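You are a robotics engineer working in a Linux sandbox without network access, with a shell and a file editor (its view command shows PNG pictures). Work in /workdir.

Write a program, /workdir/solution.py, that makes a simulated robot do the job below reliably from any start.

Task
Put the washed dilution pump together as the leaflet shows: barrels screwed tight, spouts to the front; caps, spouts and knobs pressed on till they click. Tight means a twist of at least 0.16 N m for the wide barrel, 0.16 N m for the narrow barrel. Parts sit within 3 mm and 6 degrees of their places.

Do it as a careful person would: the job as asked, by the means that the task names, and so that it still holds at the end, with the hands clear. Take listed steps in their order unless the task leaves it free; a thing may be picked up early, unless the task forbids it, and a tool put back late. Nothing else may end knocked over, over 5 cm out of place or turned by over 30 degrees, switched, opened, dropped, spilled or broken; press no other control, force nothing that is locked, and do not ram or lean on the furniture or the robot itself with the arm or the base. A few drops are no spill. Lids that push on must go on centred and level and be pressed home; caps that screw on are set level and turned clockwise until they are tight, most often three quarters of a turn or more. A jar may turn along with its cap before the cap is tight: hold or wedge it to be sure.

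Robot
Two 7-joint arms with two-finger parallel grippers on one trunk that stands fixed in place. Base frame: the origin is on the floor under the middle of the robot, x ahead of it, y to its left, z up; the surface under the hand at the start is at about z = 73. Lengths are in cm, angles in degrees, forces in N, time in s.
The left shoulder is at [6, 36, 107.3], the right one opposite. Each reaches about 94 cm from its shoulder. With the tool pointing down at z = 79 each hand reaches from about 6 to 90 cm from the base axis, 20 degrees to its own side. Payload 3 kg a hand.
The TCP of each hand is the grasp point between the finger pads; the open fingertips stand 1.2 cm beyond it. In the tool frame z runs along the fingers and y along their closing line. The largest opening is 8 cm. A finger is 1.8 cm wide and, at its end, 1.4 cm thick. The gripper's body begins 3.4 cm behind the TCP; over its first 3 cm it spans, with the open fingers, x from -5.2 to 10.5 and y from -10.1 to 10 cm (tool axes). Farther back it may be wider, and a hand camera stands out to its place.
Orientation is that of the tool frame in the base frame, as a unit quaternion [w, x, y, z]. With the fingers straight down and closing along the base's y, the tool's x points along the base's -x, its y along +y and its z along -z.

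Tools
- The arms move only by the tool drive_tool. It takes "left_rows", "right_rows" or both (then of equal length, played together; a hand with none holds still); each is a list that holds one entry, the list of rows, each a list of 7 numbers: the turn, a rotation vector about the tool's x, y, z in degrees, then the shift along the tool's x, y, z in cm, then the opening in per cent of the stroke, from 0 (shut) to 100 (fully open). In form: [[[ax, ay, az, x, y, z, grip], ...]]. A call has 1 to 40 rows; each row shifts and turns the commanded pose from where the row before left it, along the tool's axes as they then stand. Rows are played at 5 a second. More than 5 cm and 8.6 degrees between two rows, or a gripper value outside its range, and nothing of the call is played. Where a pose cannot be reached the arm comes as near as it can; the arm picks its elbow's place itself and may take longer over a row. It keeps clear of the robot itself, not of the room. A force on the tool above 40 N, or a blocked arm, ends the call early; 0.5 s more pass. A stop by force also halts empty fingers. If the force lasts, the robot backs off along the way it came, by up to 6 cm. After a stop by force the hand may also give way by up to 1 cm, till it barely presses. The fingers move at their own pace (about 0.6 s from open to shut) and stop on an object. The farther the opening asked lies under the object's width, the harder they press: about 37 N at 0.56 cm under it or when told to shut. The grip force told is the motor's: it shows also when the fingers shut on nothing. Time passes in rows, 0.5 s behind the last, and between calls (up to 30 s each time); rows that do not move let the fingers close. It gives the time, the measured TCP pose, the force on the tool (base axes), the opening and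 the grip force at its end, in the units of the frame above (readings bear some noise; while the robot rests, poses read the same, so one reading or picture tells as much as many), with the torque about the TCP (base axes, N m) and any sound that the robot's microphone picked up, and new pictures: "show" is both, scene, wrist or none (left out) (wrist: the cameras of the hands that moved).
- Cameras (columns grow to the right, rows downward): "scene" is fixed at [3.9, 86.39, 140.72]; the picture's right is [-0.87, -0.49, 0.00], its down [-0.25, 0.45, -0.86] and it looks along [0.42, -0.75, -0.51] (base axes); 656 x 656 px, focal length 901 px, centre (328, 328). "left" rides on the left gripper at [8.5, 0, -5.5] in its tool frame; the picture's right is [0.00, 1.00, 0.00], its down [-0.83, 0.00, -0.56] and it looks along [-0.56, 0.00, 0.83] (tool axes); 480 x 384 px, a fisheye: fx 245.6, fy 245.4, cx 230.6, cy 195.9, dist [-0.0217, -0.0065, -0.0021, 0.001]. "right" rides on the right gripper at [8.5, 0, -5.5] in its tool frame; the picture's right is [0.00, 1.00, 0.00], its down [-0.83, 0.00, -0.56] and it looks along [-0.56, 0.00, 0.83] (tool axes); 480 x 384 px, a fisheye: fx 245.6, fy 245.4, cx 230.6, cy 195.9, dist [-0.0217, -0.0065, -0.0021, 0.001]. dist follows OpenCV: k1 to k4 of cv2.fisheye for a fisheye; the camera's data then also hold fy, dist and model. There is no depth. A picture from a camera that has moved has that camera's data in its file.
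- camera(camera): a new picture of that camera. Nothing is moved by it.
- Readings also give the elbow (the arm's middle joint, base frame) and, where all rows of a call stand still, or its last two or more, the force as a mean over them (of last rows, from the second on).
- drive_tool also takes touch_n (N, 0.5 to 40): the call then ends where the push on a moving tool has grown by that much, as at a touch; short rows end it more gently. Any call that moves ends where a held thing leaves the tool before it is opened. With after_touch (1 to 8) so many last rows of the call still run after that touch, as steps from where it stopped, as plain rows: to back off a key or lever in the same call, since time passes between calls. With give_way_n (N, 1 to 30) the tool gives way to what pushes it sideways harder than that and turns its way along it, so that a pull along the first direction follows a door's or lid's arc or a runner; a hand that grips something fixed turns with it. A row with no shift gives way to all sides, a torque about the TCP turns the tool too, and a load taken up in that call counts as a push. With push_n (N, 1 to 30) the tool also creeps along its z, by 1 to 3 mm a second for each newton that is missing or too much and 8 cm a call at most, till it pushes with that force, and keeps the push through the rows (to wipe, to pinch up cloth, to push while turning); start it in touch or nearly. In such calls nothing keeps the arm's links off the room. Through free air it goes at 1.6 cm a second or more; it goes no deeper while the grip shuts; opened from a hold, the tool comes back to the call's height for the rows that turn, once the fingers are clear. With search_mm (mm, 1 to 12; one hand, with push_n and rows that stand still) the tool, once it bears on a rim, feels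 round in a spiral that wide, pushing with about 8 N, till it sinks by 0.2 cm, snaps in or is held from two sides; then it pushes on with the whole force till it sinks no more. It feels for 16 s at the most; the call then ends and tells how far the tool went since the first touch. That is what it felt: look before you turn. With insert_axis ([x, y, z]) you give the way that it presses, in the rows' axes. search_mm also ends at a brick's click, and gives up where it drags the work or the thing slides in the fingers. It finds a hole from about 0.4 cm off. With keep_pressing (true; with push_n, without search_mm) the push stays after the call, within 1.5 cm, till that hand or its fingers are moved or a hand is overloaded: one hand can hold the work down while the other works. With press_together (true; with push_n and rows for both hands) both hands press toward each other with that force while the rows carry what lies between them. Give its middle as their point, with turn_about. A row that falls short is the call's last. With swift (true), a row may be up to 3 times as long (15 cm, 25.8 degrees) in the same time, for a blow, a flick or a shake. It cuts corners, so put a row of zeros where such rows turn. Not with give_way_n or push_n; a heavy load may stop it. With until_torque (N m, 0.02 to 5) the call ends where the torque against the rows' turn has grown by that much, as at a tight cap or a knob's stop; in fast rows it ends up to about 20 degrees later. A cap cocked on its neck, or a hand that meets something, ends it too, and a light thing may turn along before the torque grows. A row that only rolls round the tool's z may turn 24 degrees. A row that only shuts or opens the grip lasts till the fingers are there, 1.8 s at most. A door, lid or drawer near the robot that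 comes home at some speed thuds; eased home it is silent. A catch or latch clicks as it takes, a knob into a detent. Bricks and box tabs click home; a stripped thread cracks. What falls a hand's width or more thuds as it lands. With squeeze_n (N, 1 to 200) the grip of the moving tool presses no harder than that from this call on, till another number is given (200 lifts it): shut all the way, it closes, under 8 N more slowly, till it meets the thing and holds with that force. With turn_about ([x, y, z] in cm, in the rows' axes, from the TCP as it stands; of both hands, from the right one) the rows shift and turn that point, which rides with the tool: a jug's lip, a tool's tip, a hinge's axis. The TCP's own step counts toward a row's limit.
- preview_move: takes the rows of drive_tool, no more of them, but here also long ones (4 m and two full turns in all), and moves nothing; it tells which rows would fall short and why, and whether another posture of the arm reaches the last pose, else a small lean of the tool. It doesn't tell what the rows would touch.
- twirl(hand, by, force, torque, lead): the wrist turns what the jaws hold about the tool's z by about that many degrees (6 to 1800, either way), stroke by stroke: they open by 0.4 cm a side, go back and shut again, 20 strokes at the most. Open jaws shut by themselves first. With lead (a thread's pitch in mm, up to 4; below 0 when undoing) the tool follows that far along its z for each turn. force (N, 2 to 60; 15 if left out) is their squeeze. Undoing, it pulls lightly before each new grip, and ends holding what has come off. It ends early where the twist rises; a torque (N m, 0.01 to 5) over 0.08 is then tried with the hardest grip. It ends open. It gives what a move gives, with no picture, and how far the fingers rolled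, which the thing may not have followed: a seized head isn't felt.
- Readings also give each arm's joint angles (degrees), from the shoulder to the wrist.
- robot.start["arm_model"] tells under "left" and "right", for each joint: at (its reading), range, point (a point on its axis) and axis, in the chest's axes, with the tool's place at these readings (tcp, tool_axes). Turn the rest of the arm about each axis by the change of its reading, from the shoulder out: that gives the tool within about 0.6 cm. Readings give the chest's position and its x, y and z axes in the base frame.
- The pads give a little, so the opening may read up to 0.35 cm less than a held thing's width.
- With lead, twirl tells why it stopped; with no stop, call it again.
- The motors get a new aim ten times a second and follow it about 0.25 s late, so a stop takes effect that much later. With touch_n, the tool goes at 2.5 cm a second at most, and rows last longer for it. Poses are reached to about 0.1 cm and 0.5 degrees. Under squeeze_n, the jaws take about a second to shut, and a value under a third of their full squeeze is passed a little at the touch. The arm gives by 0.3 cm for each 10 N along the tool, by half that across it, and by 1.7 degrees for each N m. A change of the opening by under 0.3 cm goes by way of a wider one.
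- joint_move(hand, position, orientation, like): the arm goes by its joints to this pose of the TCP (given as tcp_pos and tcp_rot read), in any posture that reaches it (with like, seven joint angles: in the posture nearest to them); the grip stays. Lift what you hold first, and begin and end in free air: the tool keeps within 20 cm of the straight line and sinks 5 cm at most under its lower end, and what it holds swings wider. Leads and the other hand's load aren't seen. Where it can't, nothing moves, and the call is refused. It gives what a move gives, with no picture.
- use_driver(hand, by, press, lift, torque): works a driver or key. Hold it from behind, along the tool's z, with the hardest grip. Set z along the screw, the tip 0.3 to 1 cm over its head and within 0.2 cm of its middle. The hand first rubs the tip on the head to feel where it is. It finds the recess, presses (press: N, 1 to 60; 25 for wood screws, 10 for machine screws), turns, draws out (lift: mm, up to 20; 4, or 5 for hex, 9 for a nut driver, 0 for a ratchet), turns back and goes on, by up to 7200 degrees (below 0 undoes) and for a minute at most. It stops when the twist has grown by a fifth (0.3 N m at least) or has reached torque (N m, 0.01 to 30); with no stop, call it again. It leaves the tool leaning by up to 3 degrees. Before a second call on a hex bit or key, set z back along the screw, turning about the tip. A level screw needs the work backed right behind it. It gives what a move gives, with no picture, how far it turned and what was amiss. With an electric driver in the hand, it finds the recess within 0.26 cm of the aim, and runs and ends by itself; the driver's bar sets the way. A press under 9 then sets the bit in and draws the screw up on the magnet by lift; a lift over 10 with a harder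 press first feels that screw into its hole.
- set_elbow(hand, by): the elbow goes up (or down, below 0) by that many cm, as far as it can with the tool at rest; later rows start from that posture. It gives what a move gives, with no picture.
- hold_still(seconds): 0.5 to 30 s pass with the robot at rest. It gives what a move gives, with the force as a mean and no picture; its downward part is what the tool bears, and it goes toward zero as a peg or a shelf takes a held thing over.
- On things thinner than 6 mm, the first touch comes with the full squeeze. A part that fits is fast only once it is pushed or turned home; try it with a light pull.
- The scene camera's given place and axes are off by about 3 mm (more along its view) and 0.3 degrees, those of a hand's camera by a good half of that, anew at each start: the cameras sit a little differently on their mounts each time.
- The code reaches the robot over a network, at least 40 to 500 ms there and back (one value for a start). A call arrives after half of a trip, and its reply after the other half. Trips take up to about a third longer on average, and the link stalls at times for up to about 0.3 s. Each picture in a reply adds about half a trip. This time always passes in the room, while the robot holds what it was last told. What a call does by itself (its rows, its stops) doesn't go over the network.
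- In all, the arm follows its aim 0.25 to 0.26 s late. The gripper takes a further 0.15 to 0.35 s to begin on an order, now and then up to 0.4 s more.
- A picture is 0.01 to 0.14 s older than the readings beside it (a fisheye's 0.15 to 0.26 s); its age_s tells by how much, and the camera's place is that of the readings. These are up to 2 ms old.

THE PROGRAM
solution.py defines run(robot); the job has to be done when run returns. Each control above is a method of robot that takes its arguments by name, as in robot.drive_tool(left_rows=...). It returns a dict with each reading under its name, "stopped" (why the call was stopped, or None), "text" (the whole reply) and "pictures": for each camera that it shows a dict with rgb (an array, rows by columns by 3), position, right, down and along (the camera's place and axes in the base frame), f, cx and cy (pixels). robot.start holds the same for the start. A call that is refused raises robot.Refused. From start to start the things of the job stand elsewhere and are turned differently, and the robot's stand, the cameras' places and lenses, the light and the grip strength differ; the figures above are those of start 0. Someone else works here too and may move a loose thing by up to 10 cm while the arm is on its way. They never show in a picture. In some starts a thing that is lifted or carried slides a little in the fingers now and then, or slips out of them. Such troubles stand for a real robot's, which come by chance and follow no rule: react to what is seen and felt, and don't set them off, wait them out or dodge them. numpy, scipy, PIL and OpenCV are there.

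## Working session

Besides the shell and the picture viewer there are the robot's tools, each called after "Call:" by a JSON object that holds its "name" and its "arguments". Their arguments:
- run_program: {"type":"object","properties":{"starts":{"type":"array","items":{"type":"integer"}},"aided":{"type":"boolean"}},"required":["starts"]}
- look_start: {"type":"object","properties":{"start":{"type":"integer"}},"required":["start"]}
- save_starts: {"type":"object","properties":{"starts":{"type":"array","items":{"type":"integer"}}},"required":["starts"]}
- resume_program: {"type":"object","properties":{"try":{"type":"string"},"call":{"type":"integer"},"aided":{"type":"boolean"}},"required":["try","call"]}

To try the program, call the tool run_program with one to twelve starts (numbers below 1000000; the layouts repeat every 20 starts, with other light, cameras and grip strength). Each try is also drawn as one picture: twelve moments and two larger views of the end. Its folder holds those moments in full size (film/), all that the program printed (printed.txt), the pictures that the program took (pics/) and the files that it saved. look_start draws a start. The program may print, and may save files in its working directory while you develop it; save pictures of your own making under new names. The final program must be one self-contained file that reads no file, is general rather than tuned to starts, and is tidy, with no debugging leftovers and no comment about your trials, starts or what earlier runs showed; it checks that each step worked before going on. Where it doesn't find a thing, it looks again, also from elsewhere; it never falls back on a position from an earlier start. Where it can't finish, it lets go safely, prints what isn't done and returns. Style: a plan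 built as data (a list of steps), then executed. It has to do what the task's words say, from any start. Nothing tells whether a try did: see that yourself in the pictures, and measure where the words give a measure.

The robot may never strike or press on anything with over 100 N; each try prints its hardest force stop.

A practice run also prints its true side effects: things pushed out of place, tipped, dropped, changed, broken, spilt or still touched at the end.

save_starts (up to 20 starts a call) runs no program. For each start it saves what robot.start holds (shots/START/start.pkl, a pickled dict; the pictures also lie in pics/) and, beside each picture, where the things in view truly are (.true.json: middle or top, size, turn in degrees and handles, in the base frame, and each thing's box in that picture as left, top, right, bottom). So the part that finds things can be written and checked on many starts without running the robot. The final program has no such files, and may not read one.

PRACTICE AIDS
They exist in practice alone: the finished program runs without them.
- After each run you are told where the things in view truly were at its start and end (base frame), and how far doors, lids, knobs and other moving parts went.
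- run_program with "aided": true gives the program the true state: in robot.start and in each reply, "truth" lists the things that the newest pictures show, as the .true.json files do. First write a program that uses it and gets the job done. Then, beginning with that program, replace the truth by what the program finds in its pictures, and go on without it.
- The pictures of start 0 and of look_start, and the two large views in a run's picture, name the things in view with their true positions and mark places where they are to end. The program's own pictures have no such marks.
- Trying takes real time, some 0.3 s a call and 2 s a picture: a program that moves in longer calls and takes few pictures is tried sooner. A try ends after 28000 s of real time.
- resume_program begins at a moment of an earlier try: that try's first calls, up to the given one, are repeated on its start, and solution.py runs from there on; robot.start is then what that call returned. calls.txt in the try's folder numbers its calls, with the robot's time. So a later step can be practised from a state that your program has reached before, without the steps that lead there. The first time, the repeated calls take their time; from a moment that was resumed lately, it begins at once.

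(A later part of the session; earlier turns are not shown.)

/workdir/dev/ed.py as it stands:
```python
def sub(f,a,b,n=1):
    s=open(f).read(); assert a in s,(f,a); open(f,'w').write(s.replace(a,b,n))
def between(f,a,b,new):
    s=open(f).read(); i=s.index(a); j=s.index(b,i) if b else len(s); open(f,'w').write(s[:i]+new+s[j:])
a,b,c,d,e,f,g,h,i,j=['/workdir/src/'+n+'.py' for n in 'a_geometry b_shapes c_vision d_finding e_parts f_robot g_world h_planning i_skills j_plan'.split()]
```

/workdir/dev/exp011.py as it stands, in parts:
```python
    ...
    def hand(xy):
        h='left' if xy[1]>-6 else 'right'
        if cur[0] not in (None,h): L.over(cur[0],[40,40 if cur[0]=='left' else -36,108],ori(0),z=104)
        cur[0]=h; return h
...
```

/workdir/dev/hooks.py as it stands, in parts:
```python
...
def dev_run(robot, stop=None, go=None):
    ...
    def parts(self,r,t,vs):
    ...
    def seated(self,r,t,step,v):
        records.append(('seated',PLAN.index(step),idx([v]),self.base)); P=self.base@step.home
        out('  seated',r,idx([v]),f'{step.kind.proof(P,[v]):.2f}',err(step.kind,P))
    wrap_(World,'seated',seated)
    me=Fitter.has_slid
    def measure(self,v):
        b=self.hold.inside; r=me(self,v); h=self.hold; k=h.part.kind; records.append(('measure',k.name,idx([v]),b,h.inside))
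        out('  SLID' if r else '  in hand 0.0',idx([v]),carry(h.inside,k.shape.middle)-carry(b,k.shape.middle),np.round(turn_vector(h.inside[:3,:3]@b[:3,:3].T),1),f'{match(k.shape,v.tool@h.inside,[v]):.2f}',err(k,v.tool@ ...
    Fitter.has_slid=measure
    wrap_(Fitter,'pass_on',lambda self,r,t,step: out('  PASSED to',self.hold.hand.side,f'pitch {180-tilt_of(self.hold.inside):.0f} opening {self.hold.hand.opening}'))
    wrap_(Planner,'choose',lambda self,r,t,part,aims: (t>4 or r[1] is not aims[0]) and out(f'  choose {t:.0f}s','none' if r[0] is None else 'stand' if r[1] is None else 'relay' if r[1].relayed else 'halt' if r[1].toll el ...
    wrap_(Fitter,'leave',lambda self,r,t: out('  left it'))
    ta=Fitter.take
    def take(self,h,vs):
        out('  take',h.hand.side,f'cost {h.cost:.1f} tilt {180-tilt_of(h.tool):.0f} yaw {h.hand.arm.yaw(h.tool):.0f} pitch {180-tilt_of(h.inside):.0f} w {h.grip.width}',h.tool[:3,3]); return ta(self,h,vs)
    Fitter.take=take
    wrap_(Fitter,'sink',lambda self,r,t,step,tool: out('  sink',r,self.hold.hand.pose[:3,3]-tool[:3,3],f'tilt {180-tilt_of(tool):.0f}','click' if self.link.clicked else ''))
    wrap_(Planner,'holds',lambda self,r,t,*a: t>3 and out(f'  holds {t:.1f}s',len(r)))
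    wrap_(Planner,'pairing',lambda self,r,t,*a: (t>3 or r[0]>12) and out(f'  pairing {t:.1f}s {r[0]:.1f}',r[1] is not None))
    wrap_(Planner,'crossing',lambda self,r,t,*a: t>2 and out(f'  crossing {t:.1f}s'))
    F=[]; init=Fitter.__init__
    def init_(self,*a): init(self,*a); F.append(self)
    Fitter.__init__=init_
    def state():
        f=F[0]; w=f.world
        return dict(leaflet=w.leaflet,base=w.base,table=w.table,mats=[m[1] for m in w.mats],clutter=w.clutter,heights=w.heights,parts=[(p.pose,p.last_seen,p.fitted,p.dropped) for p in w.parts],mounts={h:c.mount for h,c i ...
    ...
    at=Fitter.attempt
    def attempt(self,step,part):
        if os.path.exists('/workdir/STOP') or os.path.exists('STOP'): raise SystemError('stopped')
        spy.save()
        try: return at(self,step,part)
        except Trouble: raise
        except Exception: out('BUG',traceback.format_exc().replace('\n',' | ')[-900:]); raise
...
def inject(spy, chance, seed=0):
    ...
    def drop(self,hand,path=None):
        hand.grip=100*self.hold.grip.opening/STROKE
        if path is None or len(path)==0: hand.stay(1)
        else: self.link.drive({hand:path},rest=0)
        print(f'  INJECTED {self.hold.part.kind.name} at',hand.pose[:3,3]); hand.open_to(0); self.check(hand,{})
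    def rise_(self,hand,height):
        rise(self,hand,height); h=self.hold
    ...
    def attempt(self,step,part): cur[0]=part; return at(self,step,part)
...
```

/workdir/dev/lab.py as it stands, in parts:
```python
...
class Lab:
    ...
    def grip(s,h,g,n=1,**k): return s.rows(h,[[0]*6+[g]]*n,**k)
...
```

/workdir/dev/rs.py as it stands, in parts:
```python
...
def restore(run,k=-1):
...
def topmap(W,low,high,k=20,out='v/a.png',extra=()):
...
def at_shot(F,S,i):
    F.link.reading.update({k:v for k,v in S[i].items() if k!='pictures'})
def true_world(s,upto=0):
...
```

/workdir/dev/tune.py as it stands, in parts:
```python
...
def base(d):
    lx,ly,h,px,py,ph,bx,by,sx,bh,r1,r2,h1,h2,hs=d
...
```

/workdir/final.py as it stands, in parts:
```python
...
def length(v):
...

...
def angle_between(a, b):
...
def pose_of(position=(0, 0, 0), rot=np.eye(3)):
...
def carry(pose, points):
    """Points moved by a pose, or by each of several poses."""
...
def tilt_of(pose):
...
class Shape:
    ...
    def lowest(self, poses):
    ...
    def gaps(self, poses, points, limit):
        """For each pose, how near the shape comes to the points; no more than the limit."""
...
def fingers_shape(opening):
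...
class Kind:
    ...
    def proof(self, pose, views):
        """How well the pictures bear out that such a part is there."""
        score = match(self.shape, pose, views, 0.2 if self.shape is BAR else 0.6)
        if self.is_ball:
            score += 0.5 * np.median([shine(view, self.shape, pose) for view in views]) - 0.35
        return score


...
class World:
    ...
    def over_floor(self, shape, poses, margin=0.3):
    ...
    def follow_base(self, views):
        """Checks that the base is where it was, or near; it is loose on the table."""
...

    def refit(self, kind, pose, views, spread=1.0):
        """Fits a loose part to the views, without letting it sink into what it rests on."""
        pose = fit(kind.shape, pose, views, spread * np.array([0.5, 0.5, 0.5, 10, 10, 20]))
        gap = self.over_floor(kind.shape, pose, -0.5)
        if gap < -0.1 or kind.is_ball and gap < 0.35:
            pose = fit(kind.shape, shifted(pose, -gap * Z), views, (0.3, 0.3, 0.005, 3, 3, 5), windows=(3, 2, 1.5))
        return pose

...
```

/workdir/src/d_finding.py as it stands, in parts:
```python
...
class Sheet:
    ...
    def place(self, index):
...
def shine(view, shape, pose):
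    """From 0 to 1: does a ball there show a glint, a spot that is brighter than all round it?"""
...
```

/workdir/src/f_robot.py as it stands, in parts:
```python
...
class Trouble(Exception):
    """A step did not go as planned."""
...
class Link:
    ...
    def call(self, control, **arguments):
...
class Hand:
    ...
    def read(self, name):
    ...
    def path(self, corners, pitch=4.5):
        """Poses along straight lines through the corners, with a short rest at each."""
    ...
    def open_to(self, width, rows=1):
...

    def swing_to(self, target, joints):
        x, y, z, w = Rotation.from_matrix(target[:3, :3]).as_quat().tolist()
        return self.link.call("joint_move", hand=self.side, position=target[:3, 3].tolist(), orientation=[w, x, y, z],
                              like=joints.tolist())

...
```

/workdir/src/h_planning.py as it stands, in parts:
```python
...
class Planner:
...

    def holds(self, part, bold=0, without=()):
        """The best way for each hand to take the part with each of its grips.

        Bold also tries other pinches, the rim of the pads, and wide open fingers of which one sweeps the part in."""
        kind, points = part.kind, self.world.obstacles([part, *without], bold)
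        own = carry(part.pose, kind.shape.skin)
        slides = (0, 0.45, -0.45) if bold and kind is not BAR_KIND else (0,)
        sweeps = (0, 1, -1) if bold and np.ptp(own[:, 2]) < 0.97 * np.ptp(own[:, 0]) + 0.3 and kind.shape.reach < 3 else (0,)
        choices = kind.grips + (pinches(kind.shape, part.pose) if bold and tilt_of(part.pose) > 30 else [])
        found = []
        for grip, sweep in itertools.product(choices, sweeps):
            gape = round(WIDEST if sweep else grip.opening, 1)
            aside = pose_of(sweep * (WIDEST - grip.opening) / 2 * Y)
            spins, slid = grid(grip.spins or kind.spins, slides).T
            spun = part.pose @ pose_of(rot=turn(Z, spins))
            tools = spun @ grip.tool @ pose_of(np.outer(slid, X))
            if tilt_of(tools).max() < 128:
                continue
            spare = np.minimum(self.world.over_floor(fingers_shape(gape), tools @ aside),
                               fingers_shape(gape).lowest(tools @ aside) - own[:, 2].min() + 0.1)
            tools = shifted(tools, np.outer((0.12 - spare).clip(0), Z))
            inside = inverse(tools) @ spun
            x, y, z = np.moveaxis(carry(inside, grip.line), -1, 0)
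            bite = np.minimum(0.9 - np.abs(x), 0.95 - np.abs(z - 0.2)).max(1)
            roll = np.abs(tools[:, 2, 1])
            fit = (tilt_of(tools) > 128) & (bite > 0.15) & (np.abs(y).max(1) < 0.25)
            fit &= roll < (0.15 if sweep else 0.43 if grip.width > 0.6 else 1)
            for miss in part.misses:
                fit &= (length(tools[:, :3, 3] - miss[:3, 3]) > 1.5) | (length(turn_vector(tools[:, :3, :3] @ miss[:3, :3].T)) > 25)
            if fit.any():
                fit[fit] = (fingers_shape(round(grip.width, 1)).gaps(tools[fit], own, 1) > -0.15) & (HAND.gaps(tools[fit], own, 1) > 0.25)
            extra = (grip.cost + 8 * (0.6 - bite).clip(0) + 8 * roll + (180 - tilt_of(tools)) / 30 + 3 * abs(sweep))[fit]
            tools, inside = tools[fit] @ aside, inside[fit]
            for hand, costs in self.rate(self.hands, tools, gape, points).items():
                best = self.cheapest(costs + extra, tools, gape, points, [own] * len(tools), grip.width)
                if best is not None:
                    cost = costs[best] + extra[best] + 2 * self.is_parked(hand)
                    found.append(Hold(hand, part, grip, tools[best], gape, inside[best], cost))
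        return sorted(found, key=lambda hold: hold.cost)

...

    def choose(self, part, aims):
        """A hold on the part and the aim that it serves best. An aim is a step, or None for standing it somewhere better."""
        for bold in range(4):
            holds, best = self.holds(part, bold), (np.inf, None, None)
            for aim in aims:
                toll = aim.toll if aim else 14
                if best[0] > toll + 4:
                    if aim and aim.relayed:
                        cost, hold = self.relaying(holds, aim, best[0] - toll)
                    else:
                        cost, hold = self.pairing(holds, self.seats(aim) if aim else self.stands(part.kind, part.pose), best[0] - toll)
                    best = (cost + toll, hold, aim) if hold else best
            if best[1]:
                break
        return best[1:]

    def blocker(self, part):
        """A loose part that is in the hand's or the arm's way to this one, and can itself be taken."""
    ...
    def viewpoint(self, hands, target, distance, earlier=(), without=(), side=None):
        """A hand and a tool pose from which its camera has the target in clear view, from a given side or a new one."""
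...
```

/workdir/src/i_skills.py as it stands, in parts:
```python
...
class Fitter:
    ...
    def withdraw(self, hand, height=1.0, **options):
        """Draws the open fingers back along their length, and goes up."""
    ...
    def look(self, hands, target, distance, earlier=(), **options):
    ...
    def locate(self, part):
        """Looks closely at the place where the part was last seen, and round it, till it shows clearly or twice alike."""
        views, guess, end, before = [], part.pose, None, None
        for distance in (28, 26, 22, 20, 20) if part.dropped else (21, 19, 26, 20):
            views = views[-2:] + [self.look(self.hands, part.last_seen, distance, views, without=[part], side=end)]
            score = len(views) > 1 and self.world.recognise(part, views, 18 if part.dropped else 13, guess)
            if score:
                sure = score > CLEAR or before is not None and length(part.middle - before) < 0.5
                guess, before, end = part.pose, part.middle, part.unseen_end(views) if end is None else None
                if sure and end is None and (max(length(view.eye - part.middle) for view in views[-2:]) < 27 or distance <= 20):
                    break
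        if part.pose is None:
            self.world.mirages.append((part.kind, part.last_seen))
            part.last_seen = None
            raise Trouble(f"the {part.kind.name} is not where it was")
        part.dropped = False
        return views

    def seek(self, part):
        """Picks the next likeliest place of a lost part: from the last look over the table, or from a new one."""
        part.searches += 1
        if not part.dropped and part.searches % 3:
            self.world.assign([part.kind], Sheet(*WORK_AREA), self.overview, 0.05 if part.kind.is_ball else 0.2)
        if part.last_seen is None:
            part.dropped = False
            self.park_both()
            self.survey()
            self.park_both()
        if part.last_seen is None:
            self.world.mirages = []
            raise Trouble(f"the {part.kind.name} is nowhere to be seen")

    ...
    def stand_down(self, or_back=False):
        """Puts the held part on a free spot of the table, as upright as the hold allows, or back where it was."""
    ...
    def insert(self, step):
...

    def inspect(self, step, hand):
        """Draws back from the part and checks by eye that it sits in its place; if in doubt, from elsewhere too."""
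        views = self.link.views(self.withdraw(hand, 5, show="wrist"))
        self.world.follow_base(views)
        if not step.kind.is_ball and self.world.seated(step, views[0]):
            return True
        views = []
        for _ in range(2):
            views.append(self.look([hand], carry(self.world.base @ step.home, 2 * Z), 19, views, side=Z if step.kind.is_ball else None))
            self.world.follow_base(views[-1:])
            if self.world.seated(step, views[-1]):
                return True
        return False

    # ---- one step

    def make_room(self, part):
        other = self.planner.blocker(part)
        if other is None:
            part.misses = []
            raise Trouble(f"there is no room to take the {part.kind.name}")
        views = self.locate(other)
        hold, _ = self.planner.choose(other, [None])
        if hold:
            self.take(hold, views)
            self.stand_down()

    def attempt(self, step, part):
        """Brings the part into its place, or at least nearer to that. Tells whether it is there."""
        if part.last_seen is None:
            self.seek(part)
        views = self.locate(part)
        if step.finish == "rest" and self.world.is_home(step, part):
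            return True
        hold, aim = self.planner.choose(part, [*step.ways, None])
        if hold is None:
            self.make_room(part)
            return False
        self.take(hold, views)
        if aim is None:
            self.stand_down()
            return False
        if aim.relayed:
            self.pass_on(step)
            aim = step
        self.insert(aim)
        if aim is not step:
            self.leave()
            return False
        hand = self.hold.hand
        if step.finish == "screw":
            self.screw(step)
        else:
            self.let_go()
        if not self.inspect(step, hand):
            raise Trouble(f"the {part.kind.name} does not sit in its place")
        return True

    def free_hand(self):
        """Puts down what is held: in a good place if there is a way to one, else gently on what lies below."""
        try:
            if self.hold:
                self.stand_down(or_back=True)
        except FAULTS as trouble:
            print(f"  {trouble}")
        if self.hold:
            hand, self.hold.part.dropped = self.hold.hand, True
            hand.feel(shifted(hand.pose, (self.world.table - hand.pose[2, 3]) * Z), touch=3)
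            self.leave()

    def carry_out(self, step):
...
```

View /workdir/v/a.png

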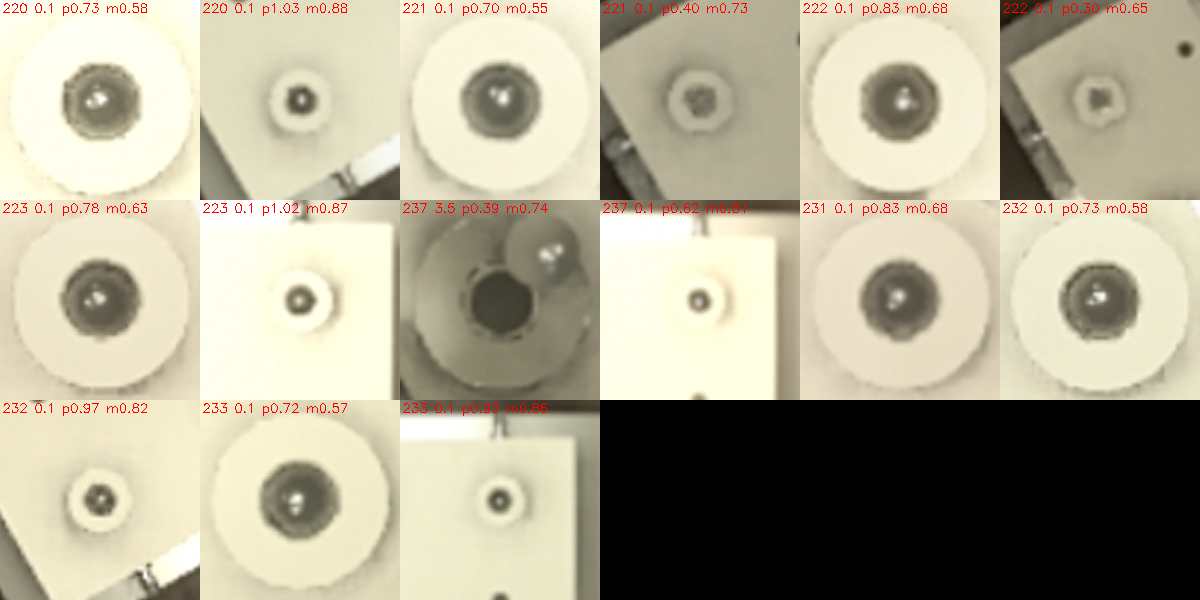

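```bash
cd /workdir; export OMP_NUM_THREADS=1; cat > /tmp/t1.py <<'EOF'
import sys; sys.path.insert(0,'/workdir')
from dev.rs import *
for run in sys.argv[1:]:
    F,W,P,S,V,states,records=restore(run,1)
    r=[r for r in records if r[0]=='seated' and r[1]==1][0]; i,side=r[2][0]
    at_shot(F,S,i-1); hand=[h for h in F.hands if h.side==side][0]
    W.parts[1].pose=None
    for z in (6.9,):
      W.parts[1].pose=W.base@pose_of((1.7,-4.5,z))
      for wo in ([],[W.parts[1]]):
        t=carry(W.base@PLAN[1].home,2*Z)
        h,tool=P.viewpoint([hand],t,19,[],without=wo,side=Z); eye=carry(tool,LENS)
        print(run,len(wo),round(length(eye-t),1),round(angle_between(eye-t,Z)),'was',round(length(V(r[2])[0].eye-t),1))
EOF
python /tmp/t1.py 022_start220 022_start221 022_start222 023_start236 023_start235
```

```text
022_start220 0 19.0 0 was 30.4
022_start220 1 19.0 0 was 30.4
022_start221 0 19.0 0 was 30.4
022_start221 1 19.0 0 was 30.4
022_start222 0 38.0 0 was 37.9
022_start222 1 19.0 0 was 37.9
023_start236 0 38.0 0 was 37.8
023_start236 1 19.0 0 was 37.8
023_start235 0 38.0 0 was 38.3
023_start235 1 19.0 0 was 38.3
```

```bash
cd /workdir; cat > /tmp/e2.py <<'EOF'
exec(open('/workdir/dev/ed.py').read())
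sub(e,"score += 0.5 * np.median([shine(view, self.shape, pose) for view in views]) - 0.35","score += 0.7 * np.median([shine(view, self.shape, pose) for view in views]) - 0.55")
between(i,'    def inspect(self, step, hand):','    # ---- one step','''    def inspect(self, step, part, hands):
        """Whether close views show the part in its place. A ball shows only from straight above."""
        target, views = carry(self.world.base @ step.home, 2 * Z), []
        for distance in (16, 19) if step.kind.is_ball else (19, 19):
            views.append(self.look(hands, target, distance, views, without=[part], side=Z if step.kind.is_ball else None))
            self.world.follow_base(views[-1:])
            if self.world.seated(step, views[-1]):
                return True
        return False

''')
sub(i,'''        if not self.inspect(step, hand):
''','''        views = self.link.views(self.withdraw(hand, 5, show="wrist"))
        self.world.follow_base(views)
        if (step.kind.is_ball or not self.world.seated(step, views[0])) and not self.inspect(step, part, [hand]):
''')
sub(i,'''        if part.last_seen is None:
            self.seek(part)
        views = self.locate(part)
''','''        if part.last_seen is None:
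            if step.kind.is_ball and part.dropped and self.inspect(step, part, self.hands):
                return True
            self.seek(part)
        views = self.locate(part)
''')
sub(i,'''            self.world.mirages.append((part.kind, part.last_seen))
            part.last_seen = None
''','''            self.world.forget(part)
''')
sub(g,'''    def refit(self, kind''','''    def forget(self, part):
        """Notes that the part is not where it was taken to be."""
        self.mirages.append((part.kind, part.last_seen))
        part.pose, part.last_seen, part.misses = None, None, []

    def refit(self, kind''')
sub(i,'''                print(f"  {trouble}")
                self.free_hand()
        return False
''','''                print(f"  {trouble}")
                self.free_hand()
                if len(part.misses) > 3:
                    self.world.forget(part)
        return False
''')
EOF
python /tmp/e2.py; for r in 022_start230 023_start231 023_start237; do echo == $r; grep -n -B3 -A6 "take.*cost [1-9][0-9]" runs/$r/log.txt | cut -c1-200 | head -40; done
```

```text
== 022_start230
9-[40 t154] large ball: in place
10-[48 t172]   recognise small ball 13 0.7s [(19, 'right'), (20, 'right')] ('at [ 60.78 -30.82  73.61] err [-0.12 -0.02  0.01] tilt 0/0', 0.84)
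11-[48 t172]   pairing 0.1s 12.7 True
12:[48 t172]   take right cost 10.8 tilt 15 yaw -95 pitch 15 w 1.2 [ 60.78 -30.82  74.47]
13-[57 t203]   in hand 0.0 [(22, 'right')] [0. 0. 0.] [0. 0. 0.] 0.16 at [ 54.57 -11.47  83.33] err [0.07 0.03 0.03] tilt 0/2
14-[59 t208]   sink True [-0.04 -0.   -0.01] tilt 15 
15-[63 t217]   seated True [(24, 'right')] 0.65 at [ 54.57 -11.44  77.21] err [-0.03  0.06  0.01] tilt 0/7
16-[63 t217] small ball: in place
17-[68 t233]   recognise blue cage 13 2.8s [(25, 'left'), (26, 'left')] ('at [71.84 16.5  74.42] err [-0.06  0.1   0.12] tilt 2/0', 0.61)
18-[68 t233]   take left cost 0.1 tilt 2 yaw -13 pitch 0 w 1.2 [71.79 16.53 76.12]
--
74-[238 t921] spout: in place
75-[244 t934]   recognise spout 13 14.6s [(72, 'left'), (73, 'left')] ('at [ 77.81 -10.26  76.97] err [ 0.31 -0.06 -0.23] tilt 6/4', 0.44)
76-[244 t934]   pairing 0.2s 14.6 True
77:[244 t934]   take left cost 13.0 tilt 50 yaw 108 pitch 44 w 0.5 [77.77 -9.76 79.96]
78-[255 t990]   in hand 0.0 [(75, 'left')] [0. 0. 0.] [0. 0. 0.] 0.65 at [ 47.13 -11.38  84.09] err [ 0.03  0.02 -0.21] tilt 0/1
79-[258 t997]   sink True [-0.06 -0.03 -0.29] tilt 44 click
80-[260 t1002]   seated True [(76, 'left')] 0.63 at [ 47.29 -11.45  80.14] err [0.09 0.05 0.04] tilt 0/0
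81-[260 t1002] spout: in place
82-[266 t1020]   recognise handle bar 13 2.0s [(77, 'right'), (78, 'right')] ('at [ 72.43 -24.75  75.25] err [-0.07  0.05  0.05] tilt 1/0', 0.59)
83-[266 t1020]   take right cost 5.8 tilt 1 yaw -10 pitch 0 w 2.4 [ 72.43 -24.74  76.02]
--
100-[303 t1125]   pairing 0.0s inf False
101-[303 t1125]   pairing 1.5s 69.3 True
102-[303 t1125]   choose 5s stand
103:[303 t1125]   take left cost 18.1 tilt 0 yaw 42 pitch 85 w 2.534143151914315 [52.3  38.37 75.08]
104-[310 t1154]   the fingers did not get the knob
105-[315 t1164]   recognise knob 13 1.6s [(91, 'left'), (92, 'left')] ('at [55.44 41.19 74.06] err [-0.06 -0.01  0.06] tilt 82/83', 0.56)
106-[317 t1169]   recognise knob 13 2.1s [(91, 'left'), (92, 'left'), (93, 'left')] ('at [55.43 41.19 74.09] err [-0.07 -0.01  0.09] tilt 83/83', 0.57)
107-[317 t1169]   pairing 0.0s inf False
108-[317 t1169]   pairing 0.0s inf False
109-[317 t1169]   pairing 0.0s inf False
110-[317 t1169]   pairing 1.1s 66.9 True
111-[317 t1169]   choose 4s stand
112:[317 t1169]   take left cost 12.3 tilt 30 yaw -96 pitch 103 w 2.536554340989042 [57.38 41.09 74.58]
113-[325 t1194]   the fingers did not get the knob
114-[331 t1209]   recognise knob 13 1.6s [(95, 'left'), (96, 'left')] ('at [57.64 42.23 74.14] err [0.04 0.03 0.14] tilt 87/83', 0.6)
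115-[333 t1214]   recognise knob 13 2.2s [(95, 'left'), (96, 'left'), (97, 'left')] ('at [57.62 42.22 74.14] err [0.02 0.02 0.14] tilt 87/83', 0.57)
116-[333 t1214]   pairing 0.0s inf False
117-[333 t1214]   pairing 0.0s inf False
== 023_start231
11-[45 t157]   pairing 0.0s inf False
12-[45 t157]   pairing 0.0s inf False
13-[45 t157]   pairing 0.2s 13.8 True
14:[45 t157]   take right cost 12.0 tilt 15 yaw 4 pitch 15 w 1.2 [80.87  0.08 74.5 ]
15-[52 t182]   the fingers did not get the small ball
16-[57 t190]   recognise small ball 13 1.2s [(22, 'right'), (23, 'right')] ('at [69.68 -4.24 75.25] err [-16.52  -4.54   1.65] tilt 0/47', 0.46)
17-[57 t190]   take right cost 0.2 tilt 0 yaw 168 pitch 0 w 1.2 [69.68 -4.24 75.82]
18-[59 t201]   the small ball has been moved
19-[63 t208]   recognise small ball 13 0.5s [(25, 'right'), (26, 'right')] ('at [71.1  -1.25 74.94] err [-15.1   -1.55   1.34] tilt 0/47', 0.71)
20-[63 t208]   take right cost 2.9 tilt 0 yaw -58 pitch 0 w 1.2 [71.1  -1.25 75.51]
--
35-[108 t318]   the fingers did not get the small ball
36-[112 t326]   recognise small ball 13 0.5s [(42, 'right'), (43, 'right')] ('at [71.17 -1.15 74.84] err [-15.03  -1.45   1.24] tilt 0/47', 0.69)
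37-[112 t326]   pairing 0.1s 13.3 True
38:[112 t326]   take right cost 11.2 tilt 45 yaw 122 pitch 45 w 1.2 [71.17 -1.15 75.71]
39-[117 t338]   the fingers did not get the small ball
40-[121 t346]   recognise small ball 13 0.6s [(45, 'right'), (46, 'right')] ('at [69.58 -5.15 74.44] err [-16.62  -5.45   0.84] tilt 0/47', 0.66)
41-[121 t346]   take right cost 1.0 tilt 0 yaw -71 pitch 0 w 1.2 [69.58 -5.15 75.11]
42-[126 t362]   the fingers did not get the small ball
43-[130 t369]   recognise small ball 13 0.5s [(48, 'right'), (49, 'right')] ('at [69.58 -5.2  74.44] err [-16.62  -5.5    0.84] tilt 0/47', 0.6)
44-[130 t369]   take right cost 3.4 tilt 0 yaw 94 pitch 0 w 1.2 [69.58 -5.2  75.11]
== 023_start237
38-[112 t337]   left it
39-[116 t346]   recognise orange cage 13 1.6s [(37, 'left'), (38, 'left')] ('at [90.38 10.06 74.4 ] err [-0.12  0.06  0.1 ] tilt 0/0', 0.77)
40-[116 t346]   pairing 0.1s 18.8 True
41:[116 t346]   take left cost 16.2 tilt 45 yaw -197 pitch 45 w 1.2 [90.4  10.06 76.1 ]
42-[127 t372]   in hand 0.0 [(40, 'left')] [0. 0. 0.] [0. 0. 0.] 0.55 at [ 64.55 -11.38  83.7 ] err [-0.05 -0.08 -0.  ] tilt 0/0
43-[129 t378]   sink True [-0.05 -0.06 -0.03] tilt 45 
44-[131 t382]   seated True [(41, 'left')] 0.82 at [ 64.54 -11.43  79.39] err [-0.06  0.07 -0.01] tilt 0/0
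45-[131 t382] orange cage: in place
46-[135 t391]   recognise wide barrel 13 0.6s [(42, 'left'), (43, 'left')] ('at [42.23  4.24 77.3 ] err [-0.07  0.14  0.1 ] tilt 1/0', 0.62)
47-[135 t391]   take left cost 0.0 tilt 1 yaw 19 pitch 0 w 4.84 [42.26  4.23 80.55]
--
75-[231 t828] blue cap: in place
76-[236 t840]   recognise orange cap 13 2.1s [(68, 'left'), (69, 'left')] ('at [75.42  0.36 74.42] err [-0.08  0.06  0.12] tilt 21/22', 0.6)
77-[236 t840]   pairing 0.2s 16.0 True
78:[236 t840]   take left cost 10.8 tilt 21 yaw -149 pitch 30 w 3.6 [75.23  0.5  75.51]
79-[245 t866]   in hand 0.0 [(71, 'left')] [0. 0. 0.] [0. 0. 0.] 0.34 at [ 64.62 -11.5   93.54] err [ 0.02 -0.1   0.14] tilt 0/2
80-[248 t880]   sink True [ 0.09 -0.14  0.1 ] tilt 30 click
81-[250 t884]   seated True [(72, 'left')] 0.76 at [ 64.56 -11.43  86.39] err [-0.04  0.07 -0.01] tilt 0/0
82-[250 t884] orange cap: in place
83-[255 t894]   recognise spout 13 3.5s [(73, 'left'), (74, 'left')] ('at [70.09 26.34 77.17] err [ 0.09  0.04 -0.03] tilt 4/4', 0.53)
84-[255 t894]   holds 4.2s 70
--
95-[278 t997]   pairing 0.2s 22.7 True
96-[278 t997]   pairing 0.4s 22.7 False
97-[278 t997]   choose 3s halt
98:[278 t997]   take right cost 15.1 tilt 27 yaw -105 pitch 28 w 0.5 [ 88.75 -10.66  80.14]
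99-[286 t1043]   in hand 0.0 [(83, 'right')] [0. 0. 0.] [0. 0. 0.] 0.52 at [ 57.9  -10.14  84.17] err [-0.   -0.04 -0.03] tilt 0/0
100-[288 t1048]   sink True [ 0.02  0.01 -0.03] tilt 28 
101-[290 t1052]   left it
102-[294 t1060]   recognise spout 13 15.6s [(84, 'right'), (85, 'right')] ('at [ 57.8  -10.01  80.14] err [-0.   -0.01 -0.06] tilt 3/3', 0.44)
103-[294 t1060]   pairing 0.2s 16.8 True
104:[294 t1060]   take left cost 15.5 tilt 31 yaw -7 pitch 28 w 0.5 [57.49 -9.8  83.15]
105-[302 t1097]   in hand 0.0 [(87, 'left')] [0. 0. 0.] [0. 0. 0.] 0.41 at [ 57.28 -11.39  84.13] err [-0.02  0.01 -0.07] tilt 0/1
106-[305 t1104]   sink True [-0.02 -0.07 -0.09] tilt 28 click
107-[307 t1109]   seated True [(88, 'left')] 0.43 at [ 57.28 -11.44  80.17] err [-0.02  0.06  0.07] tilt 0/0
108-[307 t1109] spout: in place
109-[313 t1124]   recognise handle bar 13 2.5s [(89, 'right'), (90, 'right')] ('at [ 83.36 -25.52  75.23] err [-0.04  0.08  0.03] tilt 0/0', 0.62)
110:[313 t1124]   take right cost 10.5 tilt 0 yaw -10 pitch 0 w 2.4 [ 78.36 -25.38  76.  ]
111-[322 t1151]   in hand 0.0 [(92, 'right')] [0. 0. 0.] [0. 0. 0.] 0.48 at [64.57 -6.93 93.29] err [-0.13 -0.03 -0.01] tilt 0/1
112-[324 t1157]   sink True [-0.02  0.01 -0.01] tilt 0 
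```

```bash
cd /workdir; sed -n 1,16p runs/023_start237/log.txt | cut -c1-220; echo; sed -n 8,16p runs/023_start231/log.txt | cut -c1-220; echo; sed -n 94,135p runs/022_start230/log.txt | cut -c1-200; cat t.py; cat dev/sv.py | head -60
```

```text
[7 t24]   calibrate [62.88 -6.94 72.99] 0.11 [ 0.11  0.24 -0.19 -0.16 -0.09 -0.11] [ 0.29 -0.01  0.1   0.02  0.08 -0.03]
[7 t24]   survey 31s base [62.88 -6.94 72.99] 0.1 5409 large ball 57,8; small ball 71,-26; blue cage 43,29; orange cage 90,10; wide barrel 70,15; narrow barrel 87,-20; wide plunger 58,14; narrow plunger 79,-19; blue cap 
[22 t99]   calibrate [62.85 -6.94 73.04] 0.06 [ 0.1   0.25 -0.22 -0.16 -0.09 -0.09] [ 0.25 -0.1   0.03 -0.1   0.13 -0.06]
[27 t110]   recognise large ball 13 0.7s [(13, 'left'), (14, 'left')] ('at [57.34  7.55 73.94] err [-0.06  0.05  0.04] tilt 0/41', 1.0)
[27 t110]   pairing 0.0s inf False
[27 t110]   pairing 0.0s inf False
[27 t110]   take left cost 8.0 tilt 0 yaw 105 pitch 0 w 1.8 [54.96  7.72 74.39]
[40 t145]   SLID [(16, 'left')] [-0.17 -0.    0.98] [ 0.  -0.2  0. ] 0.54 at [64.5  -2.34 82.54] err [-1.    0.56 -0.96] tilt 0/157
[42 t153]   in hand 0.0 [(17, 'left')] [0. 0. 0.] [0. 0. 0.] 0.29 at [64.61 -2.43 82.9 ] err [ 1.21 -0.03 -1.  ] tilt 0/158
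[44 t157]   sink True [-0.06  0.01  0.08] tilt 0 
[48 t165]   seated True [(19, 'left')] 0.67 at [64.55 -2.43 76.94] err [ 1.35  0.57 -3.16] tilt 0/131
[48 t165] large ball: in place
[55 t183]   recognise small ball 13 0.5s [(20, 'right'), (21, 'right')] ('at [ 70.65 -25.88  73.64] err [-0.05  0.02  0.04] tilt 0/0', 0.85)
[55 t183]   take right cost 3.8 tilt 0 yaw -114 pitch 0 w 1.2 [ 70.65 -25.88  74.31]
[67 t215]   in hand 0.0 [(23, 'right')] [0. 0. 0.] [0. 0. 0.] 0.30 at [ 64.51 -11.45  83.32] err [ 0.01 -0.05  0.02] tilt 0/2
[69 t219]   sink True [0.09 0.05 0.  ] tilt 0 

[41 t147]   seated True [(18, 'left')] 0.83 at [54.68 -2.52 76.94] err [ 0.08 -0.02  0.04] tilt 0/17
[41 t147] large ball: in place
[45 t157]   recognise small ball 13 0.5s [(19, 'left'), (20, 'left')] ('at [82.57 -2.   73.64] err [ 0.07 -0.    0.04] tilt 0/0', 1.01)
[45 t157]   pairing 0.0s inf False
[45 t157]   pairing 0.0s inf False
[45 t157]   pairing 0.2s 13.8 True
[45 t157]   take right cost 12.0 tilt 15 yaw 4 pitch 15 w 1.2 [80.87  0.08 74.5 ]
[52 t182]   the fingers did not get the small ball
[57 t190]   recognise small ball 13 1.2s [(22, 'right'), (23, 'right')] ('at [69.68 -4.24 75.25] err [-16.52  -4.54   1.65] tilt 0/47', 0.46)

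[296 t1104] knob: in place
[301 t1118]   recognise knob 13 1.6s [(87, 'left'), (88, 'left')] ('at [51.3  40.17 74.09] err [ 0.   -0.03  0.09] tilt 84/83', 0.61)
[303 t1125]   recognise knob 13 2.1s [(87, 'left'), (88, 'left'), (89, 'left')] ('at [51.3  40.14 74.16] err [ 0.   -0.06  0.16] tilt 85/83', 0.61)
[303 t1125]   pairing 0.0s inf False
[303 t1125]   pairing 0.0s inf False
[303 t1125]   holds 3.1s 15
[303 t1125]   pairing 0.0s inf False
[303 t1125]   pairing 1.5s 69.3 True
[303 t1125]   choose 5s stand
[303 t1125]   take left cost 18.1 tilt 0 yaw 42 pitch 85 w 2.534143151914315 [52.3  38.37 75.08]
[310 t1154]   the fingers did not get the knob
[315 t1164]   recognise knob 13 1.6s [(91, 'left'), (92, 'left')] ('at [55.44 41.19 74.06] err [-0.06 -0.01  0.06] tilt 82/83', 0.56)
[317 t1169]   recognise knob 13 2.1s [(91, 'left'), (92, 'left'), (93, 'left')] ('at [55.43 41.19 74.09] err [-0.07 -0.01  0.09] tilt 83/83', 0.57)
[317 t1169]   pairing 0.0s inf False
[317 t1169]   pairing 0.0s inf False
[317 t1169]   pairing 0.0s inf False
[317 t1169]   pairing 1.1s 66.9 True
[317 t1169]   choose 4s stand
[317 t1169]   take left cost 12.3 tilt 30 yaw -96 pitch 103 w 2.536554340989042 [57.38 41.09 74.58]
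[325 t1194]   the fingers did not get the knob
[331 t1209]   recognise knob 13 1.6s [(95, 'left'), (96, 'left')] ('at [57.64 42.23 74.14] err [0.04 0.03 0.14] tilt 87/83', 0.6)
[333 t1214]   recognise knob 13 2.2s [(95, 'left'), (96, 'left'), (97, 'left')] ('at [57.62 42.22 74.14] err [0.02 0.02 0.14] tilt 87/83', 0.57)
[333 t1214]   pairing 0.0s inf False
[333 t1214]   pairing 0.0s inf False
[333 t1214]   holds 3.7s 10
[333 t1214]   pairing 0.0s inf False
[333 t1214]   pairing 2.2s 65.0 True
[333 t1214]   choose 6s stand
[333 t1214]   take left cost 14.1 tilt 0 yaw -5 pitch 87 w 2.1439638663474554 [57.26 40.06 75.08]
[343 t1246]   in hand 0.0 [(99, 'left')] [0. 0. 0.] [0. 0. 0.] 0.36 at [72.22  9.87 76.84] err [-0.08  0.87  0.14] tilt 87/83
[346 t1254]   left it
[350 t1262]   recognise knob 13 1.6s [(100, 'left'), (101, 'left')] ('at [72.3   9.01 74.02] err [-0.    0.01  0.02] tilt 77/83', 0.47)
[350 t1262]   take left cost 4.7 tilt 32 yaw 120 pitch 45 w 2.1 [72.19  9.75 74.58]
[359 t1292]   in hand 0.0 [(103, 'left')] [0. 0. 0.] [0. 0. 0.] 0.48 at [ 54.5  -11.44  93.78] err [-0.1  -0.04  0.08] tilt 0/7
[359 t1292]   base 0.30->0.30 True [0. 0. 0.] [(103, 'left')]
[362 t1300]   sink True [-0.02 -0.06  0.05] tilt 45 
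[365 t1308]   seated True [(104, 'left')] 0.64 at [ 54.56 -11.44  89.95] err [-0.04  0.06 -0.05] tilt 0/0
[365 t1308] knob: in place
[366 t1314] the pump is put together
[367 t1314] cpu 155 MB 395
from dev.rs import *
cv2.setNumThreads(1)
only=os.environ.get('ONLY')
for s in map(int,sys.argv[1:]):
    F,W,P=load_world(s)
    for p in W.parts:
        T=true_things(s,p.kind); T=min(T,key=lambda t:length(t['centre']-p.middle))
        if length(T['centre']-p.middle)>1.5 or abs(T['tilt']-tilt_of(p.pose))>12 and not p.kind.is_ball or p.kind.is_ball:
            R=turn(Z,T['yaw'])@turn(Y,T['tilt'])
            if p.kind is BAR_KIND: R=turn(Z,T['yaw'])
            W.put(p,pose_of(np.array(T['centre'])-R@p.kind.shape.middle,R))
    for step in PLAN:
        p=min([p for p in W.parts if p.kind is step.kind and not p.fitted],key=lambda p:length(p.middle-(W.base@step.home)[:3,3]+(0,-20*np.sign(step.place[1])*W.base[1,1],0)))
        if not only or p.kind.name in only:
            t=time.time(); H,aim=P.choose(p,[*step.ways,None]); direct=aim is step; txt=''; c=99
            if H and aim and aim.relayed:
                cr,tool,H2=P.relay(H,P.takers(P.other(H.hand),p,step)); c=H.cost+cr; txt=f'RELAY {H.hand.side} pick {H.cost:.1f} tilt {180-tilt_of(H.tool):.0f} taker pitch {180-tilt_of(H2.inside):.0f} w{H2.grip.width}'
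            elif H:
                c,g=P.placing(H,*(P.seats(aim) if aim else P.stands(p.kind,p.pose))); T=g@inverse(H.inside); c+=H.cost
                txt=f'{H.hand.side} pick {H.cost:.1f} tilt {180-tilt_of(H.tool):.0f} w{H.grip.width} x{H.grip.tool[0,3]} | put tilt {180-tilt_of(T):.0f} {tilt_of(g):.0f}'
            else:
                b=P.blocker(p); txt='NONE, blocker '+str(b and b.kind.name)
            if c>16 or only or not direct: print(s,p.kind.name,np.round(p.middle),f'T{tilt_of(p.pose):.0f}',f'{c:.1f}',('HALT' if aim else 'STAGE') if H and not direct else '',txt,f'| {time.time()-t:.0f}s',flush=True)
        p.pose,p.fitted=W.base@step.home,True
import sys; sys.path.insert(0,'/workdir/dev')
from lib import *
NAMES={'large ball':'large valve ball','small ball':'small valve ball','blue cage':'blue valve cage','orange cage':'orange valve cage','blue cap':'blue barrel cap','orange cap':'orange barrel cap','knob':'red knob'}
kinds=[v for v in list(globals().values()) if isinstance(v,Kind)]
def setup(s,run='010'):
    cams={}; vs=views_of(load(f'{run}_start{s}'),cams)[2:14]
    f=f'/workdir/v/cal{s}.pkl'
    if os.path.exists(f):
        B,m=pickle.load(open(f,'rb'))
        for k in m: cams[k].correct(m[k])
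        return vs,B
    sh=Sheet((18,-55),(102,58))
    R=sh.rectangles(vs,'white',(13,21.8),74.4,1); c=[]
    for k in (0,180):
        P=shifted(R[0][1],-1.4*Z)@pose_of(rot=turn(Z,k)); bv=best_views(vs,P[:3,3],8); P=fit(BASE,P,bv,LEVEL); c.append((match(BASE,P,bv),P))
    B=max(c,key=lambda a:a[0])[1]; B=fit(BASE,B,vs,(2,2,.3,.01,.01,10),calibrate=True)
    pickle.dump((B,{k:c.mount for k,c in cams.items()}),open(f,'wb'))
    return vs,B
def true_poses(s,k):
    out=[]
    for t in start_truth(s):
        if t['name']==NAMES.get(k.name,k.name):
            R=turn(Z,t['yaw']+(90 if k.shape is SPOUT and 0 else 0))
            if k.shape is SPOUT: R=turn(Z,t['yaw']-90)
            R=R@turn(Y,t['tilt'] if t['tilt']>170 else 0)
            out.append(pose_of(np.array(t['centre'])-R@k.shape.middle,R))
    return out
```

```bash
cd /workdir; cat > /tmp/e3.py <<'EOF'
exec(open('/workdir/dev/ed.py').read())
sub(h,'''    def holds(self, part, bold=0, without=()):
        """The best way for each hand to take the part with each of its grips.

        Bold also tries other pinches, the rim of the pads, and wide open fingers of which one sweeps the part in."""
''','''    def holds(self, part, bold=0, without=(), sweeps=(0,)):
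        """The best way for each hand to take the part with each of its grips.

        Bold also tries other pinches and the rim of the pads. In a sweep, one of the wide open fingers fetches the part in."""
''')
sub(h,'''        sweeps = (0, 1, -1) if bold and np.ptp(own[:, 2]) < 0.97 * np.ptp(own[:, 0]) + 0.3 and kind.shape.reach < 3 else (0,)
''','')
sub(h,'''            spare = np.minimum(self.world.over_floor(fingers_shape(gape), tools @ aside),
                               fingers_shape(gape).lowest(tools @ aside) - own[:, 2].min() + 0.1)
''','''            closing = [fingers_shape(round(width, 1)) for width in np.linspace(gape, grip.opening, 1 + 3 * abs(sweep))]
            spare = np.min([self.world.over_floor(fingers, tools @ aside) for fingers in closing]
                           + [closing[0].lowest(tools @ aside) - own[:, 2].min() + 0.1], 0)
''')
sub(h,'''            extra = (grip.cost + 8 * (0.6 - bite).clip(0) + 8 * roll + (180 - tilt_of(tools)) / 30 + 3 * abs(sweep))[fit]
''','''            for fingers in closing[1:]:
                fit &= fingers.gaps(tools @ aside, points, 1) > 0.1
            extra = (grip.cost + 8 * (0.6 - bite).clip(0) + 8 * roll + (180 - tilt_of(tools)) / 30)[fit]
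''')
sub(h,'''    def choose(self, part, aims):''','''    def choose(self, part, aims, sweeps=(0,)):''')
sub(h,'''self.holds(part, bold), (np.inf''','''self.holds(part, bold, sweeps=sweeps), (np.inf''')
between(i,'    def make_room(self, part):','    def attempt(','''    def make_room(self, part, views):
        """Moves a part that is in the way or, failing that, sweeps the hemmed-in part into the fingers and puts it in the open."""
        other = self.planner.blocker(part)
        if other is not None:
            views = self.locate(other)
            hold, _ = self.planner.choose(other, [None])
        else:
            hold, _ = self.planner.choose(part, [None], sweeps=(1, -1) if part.kind.shape.reach < 3 else ())
        if hold is None:
            part.misses = []
            raise Trouble(f"there is no room to take the {part.kind.name}")
        self.take(hold, views)
        self.stand_down()

''')
sub(i,"self.make_room(part)\n","self.make_room(part, views)\n")
sub(i,'''            hand.open_to(0)
        if hand.off''','''            hand.ease_to(hold.grip.opening - 1)  if hold.gape > hold.grip.opening + 0.1 else None
            hand.open_to(0)
        if hand.off''')
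sub(i,'''            hand.ease_to(hold.grip.opening - 1)  if hold.gape > hold.grip.opening + 0.1 else None
            hand.open_to(0)
''','''            if hold.gape > hold.grip.opening + 0.5:
                hand.ease_to(hold.grip.width + 0.3)
            hand.open_to(0)
''')
sub(f,'''    def swing_to(''','''    def ease_to(self, width):
        """Closes the fingers slowly, so that what they push along doesn't roll off."""
        grips = np.linspace(self.grip, 100 * width / STROKE, 1 + int((self.grip - 100 * width / STROKE) / 4.2))[1:]
        self.link.call("drive_tool", **{f"{self.side}_rows": [[[0] * 6 + [grip] for grip in grips.tolist()]]})

    def swing_to(''')
EOF
python /tmp/e3.py; sed -i "s/b=P.blocker(p); txt='NONE, blocker '+str(b and b.kind.name)/b=P.blocker(p); txt='NONE, blocker '+str(b and b.kind.name)+' sweep '+str(P.choose(p,[None],(1,-1))[0] is not None)/" t.py; sed -i "s/lambda self,r,t,part,aims: (t>4/lambda self,r,t,part,aims,**k: (t>4/; s/lambda self,r,t,\*a: t>3 and out(f'  holds/lambda self,r,t,*a,**k: t>3 and out(f'  holds/" dev/hooks.py; export OMP_NUM_THREADS=1; (python t.py 0 1 2 3 4 5 6 7 8 9 > o1.txt 2>&1 &  python t.py 10 11 12 13 14 15 16 17 18 19 > o2.txt 2>&1; wait); cat o1.txt o2.txt | grep -E "NONE|STAGE|Error|line" | cut -c1-170
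```

```text
0 knob [55. 42. 74.] T180 63.8 STAGE left pick 13.8 tilt 15 w2.1 x0.0 | put tilt 15 180 | 6s
1 knob [54. 43. 74.] T180 63.0 STAGE left pick 12.9 tilt 15 w2.1 x0.0 | put tilt 15 180 | 2s
4 orange cage [ 84. -15.  74.] T108 99.0  NONE, blocker narrow barrel sweep False | 21s
8 blue cage [49. 41. 74.] T128 38.3 STAGE left pick 20.6 tilt 40 w3.1 x0.0 | put tilt 10 80 | 3s
10 knob [51. 40. 74.] T83 82.0 STAGE left pick 21.2 tilt 45 w2.3940883034223575 x0.01725458755184711 | put tilt 45 83 | 1s
11 small ball [82. -2. 74.] T0 99.0  NONE, blocker None sweep True | 3s
14 large ball [60.  7. 74.] T0 99.0  NONE, blocker wide barrel sweep True | 6s
14 small ball [ 71. -19.  74.] T0 99.0  NONE, blocker narrow plunger sweep True | 7s
17 large ball [57.  8. 74.] T0 99.0  NONE, blocker wide plunger sweep True | 4s
17 orange cage [90. 10. 74.] T3 99.0  NONE, blocker wide barrel sweep False | 20s
18 spout [ 75. -21.  77.] T4 49.1 STAGE right pick 0.1 tilt 4 w0.5 x0.3 | put tilt 4 4 | 9s
18 knob [73.  2. 74.] T180 99.0  NONE, blocker None sweep False | 35s
18 knob [74.  5. 74.] T149 65.6 STAGE left pick 11.2 tilt 15 w2.4254737587147073 x-0.10616633446867042 | put tilt 15 149 | 3s
```

```bash
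cd /workdir; export OMP_NUM_THREADS=1; cat > /tmp/t2.py <<'EOF'
import sys; sys.path.insert(0,'/workdir')
from dev.rs import *
F,W,P=true_world(11,1); topmap(W,(66,-18),(98,14),20,'v/a1.png'); H=why(P,W.parts[1],1); H=why(P,W.parts[1],3)
h,_=P.choose(W.parts[1],[None],(1,-1)); print(h.tool,h.cost)
F,W,P=true_world(18,12); topmap(W,(64,-8),(96,24),20,'v/a2.png')
cv2.imwrite('v/a.png',np.hstack([cv2.imread('v/a1.png'),cv2.imread('v/a2.png')]))
print(W.leaflet)
EOF
python /tmp/t2.py; ls shots/18/pics
```

```text
poses, fingers ok, body ok, left, right: [14 14  1  0  0] holds []
poses, fingers ok, body ok, left, right: [14 14  1  0  0] holds []
[[-0.97  0.    0.26 82.93]
 [ 0.    1.    0.   -4.65]
 [-0.26  0.   -0.97 74.47]
 [ 0.    0.    0.    1.  ]] 7.463315614406115
[[-1.   -0.07 -0.   50.39]
 [ 0.07 -1.    0.   13.64]
 [-0.    0.    1.   73.05]
 [ 0.    0.    0.    1.  ]]
000_left.json
000_left.png
000_left.true.json
000_right.json
000_right.png
000_right.true.json
000_scene.json
000_scene.png
000_scene.true.json
```

View /workdir/v/a.png

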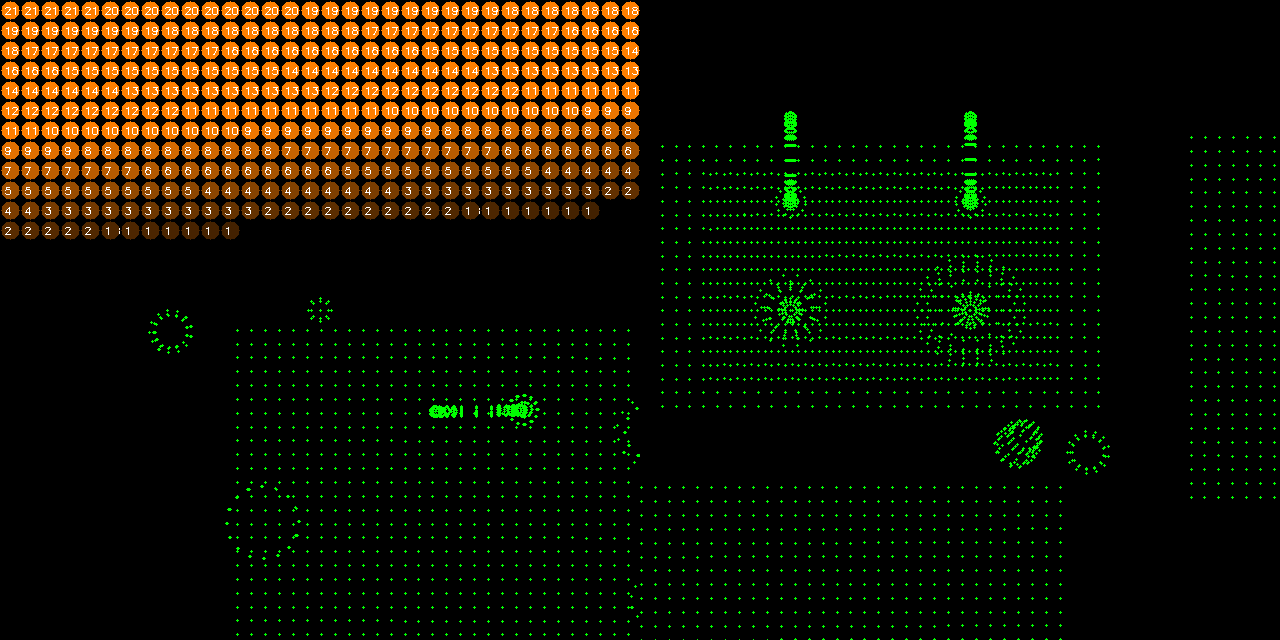

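Call:
{"name": "look_start", "arguments": {"start": 18}}

```text
clock: 0.0
left_tcp_pos: [56.68, 30.8, 106.66]
left_tcp_rot: [0.0, 0.0, 1.0, 0.0]
left_ft_force: [-0.8, -0.6, -0.4]
left_ft_torque: [0.02, -0.02, 0.0]
left_opening: 8.02
left_grip_force: 0.1
left_joint angles: [2.5, -6.1, 3.3, 126.4, 0.4, 59.7, 5.5]
left_elbow: [10.89, 35.35, 139.65]
right_tcp_pos: [53.31, -20.91, 106.77]
right_tcp_rot: [0.0, 0.0, 1.0, 0.0]
right_ft_force: [-0.3, -0.2, -0.3]
right_ft_torque: [0.0, 0.0, 0.0]
right_opening: 7.99
right_grip_force: 0.0
right_joint angles: [12.2, -8.4, 5.3, 128.7, 0.9, 59.6, 17.0]
right_elbow: [9.27, -34.68, 139.88]
chest position: [0.01, -0.01, 107.32]
chest axes: [[1.0, 0.0, 0.0], [0.0, 1.0, 0.0], [0.0, 0.0, 1.0]]
pictures: runs/024_start18/pics/000_scene.png, runs/024_start18/pics/000_right.png, runs/024_start18/pics/000_left.png
```

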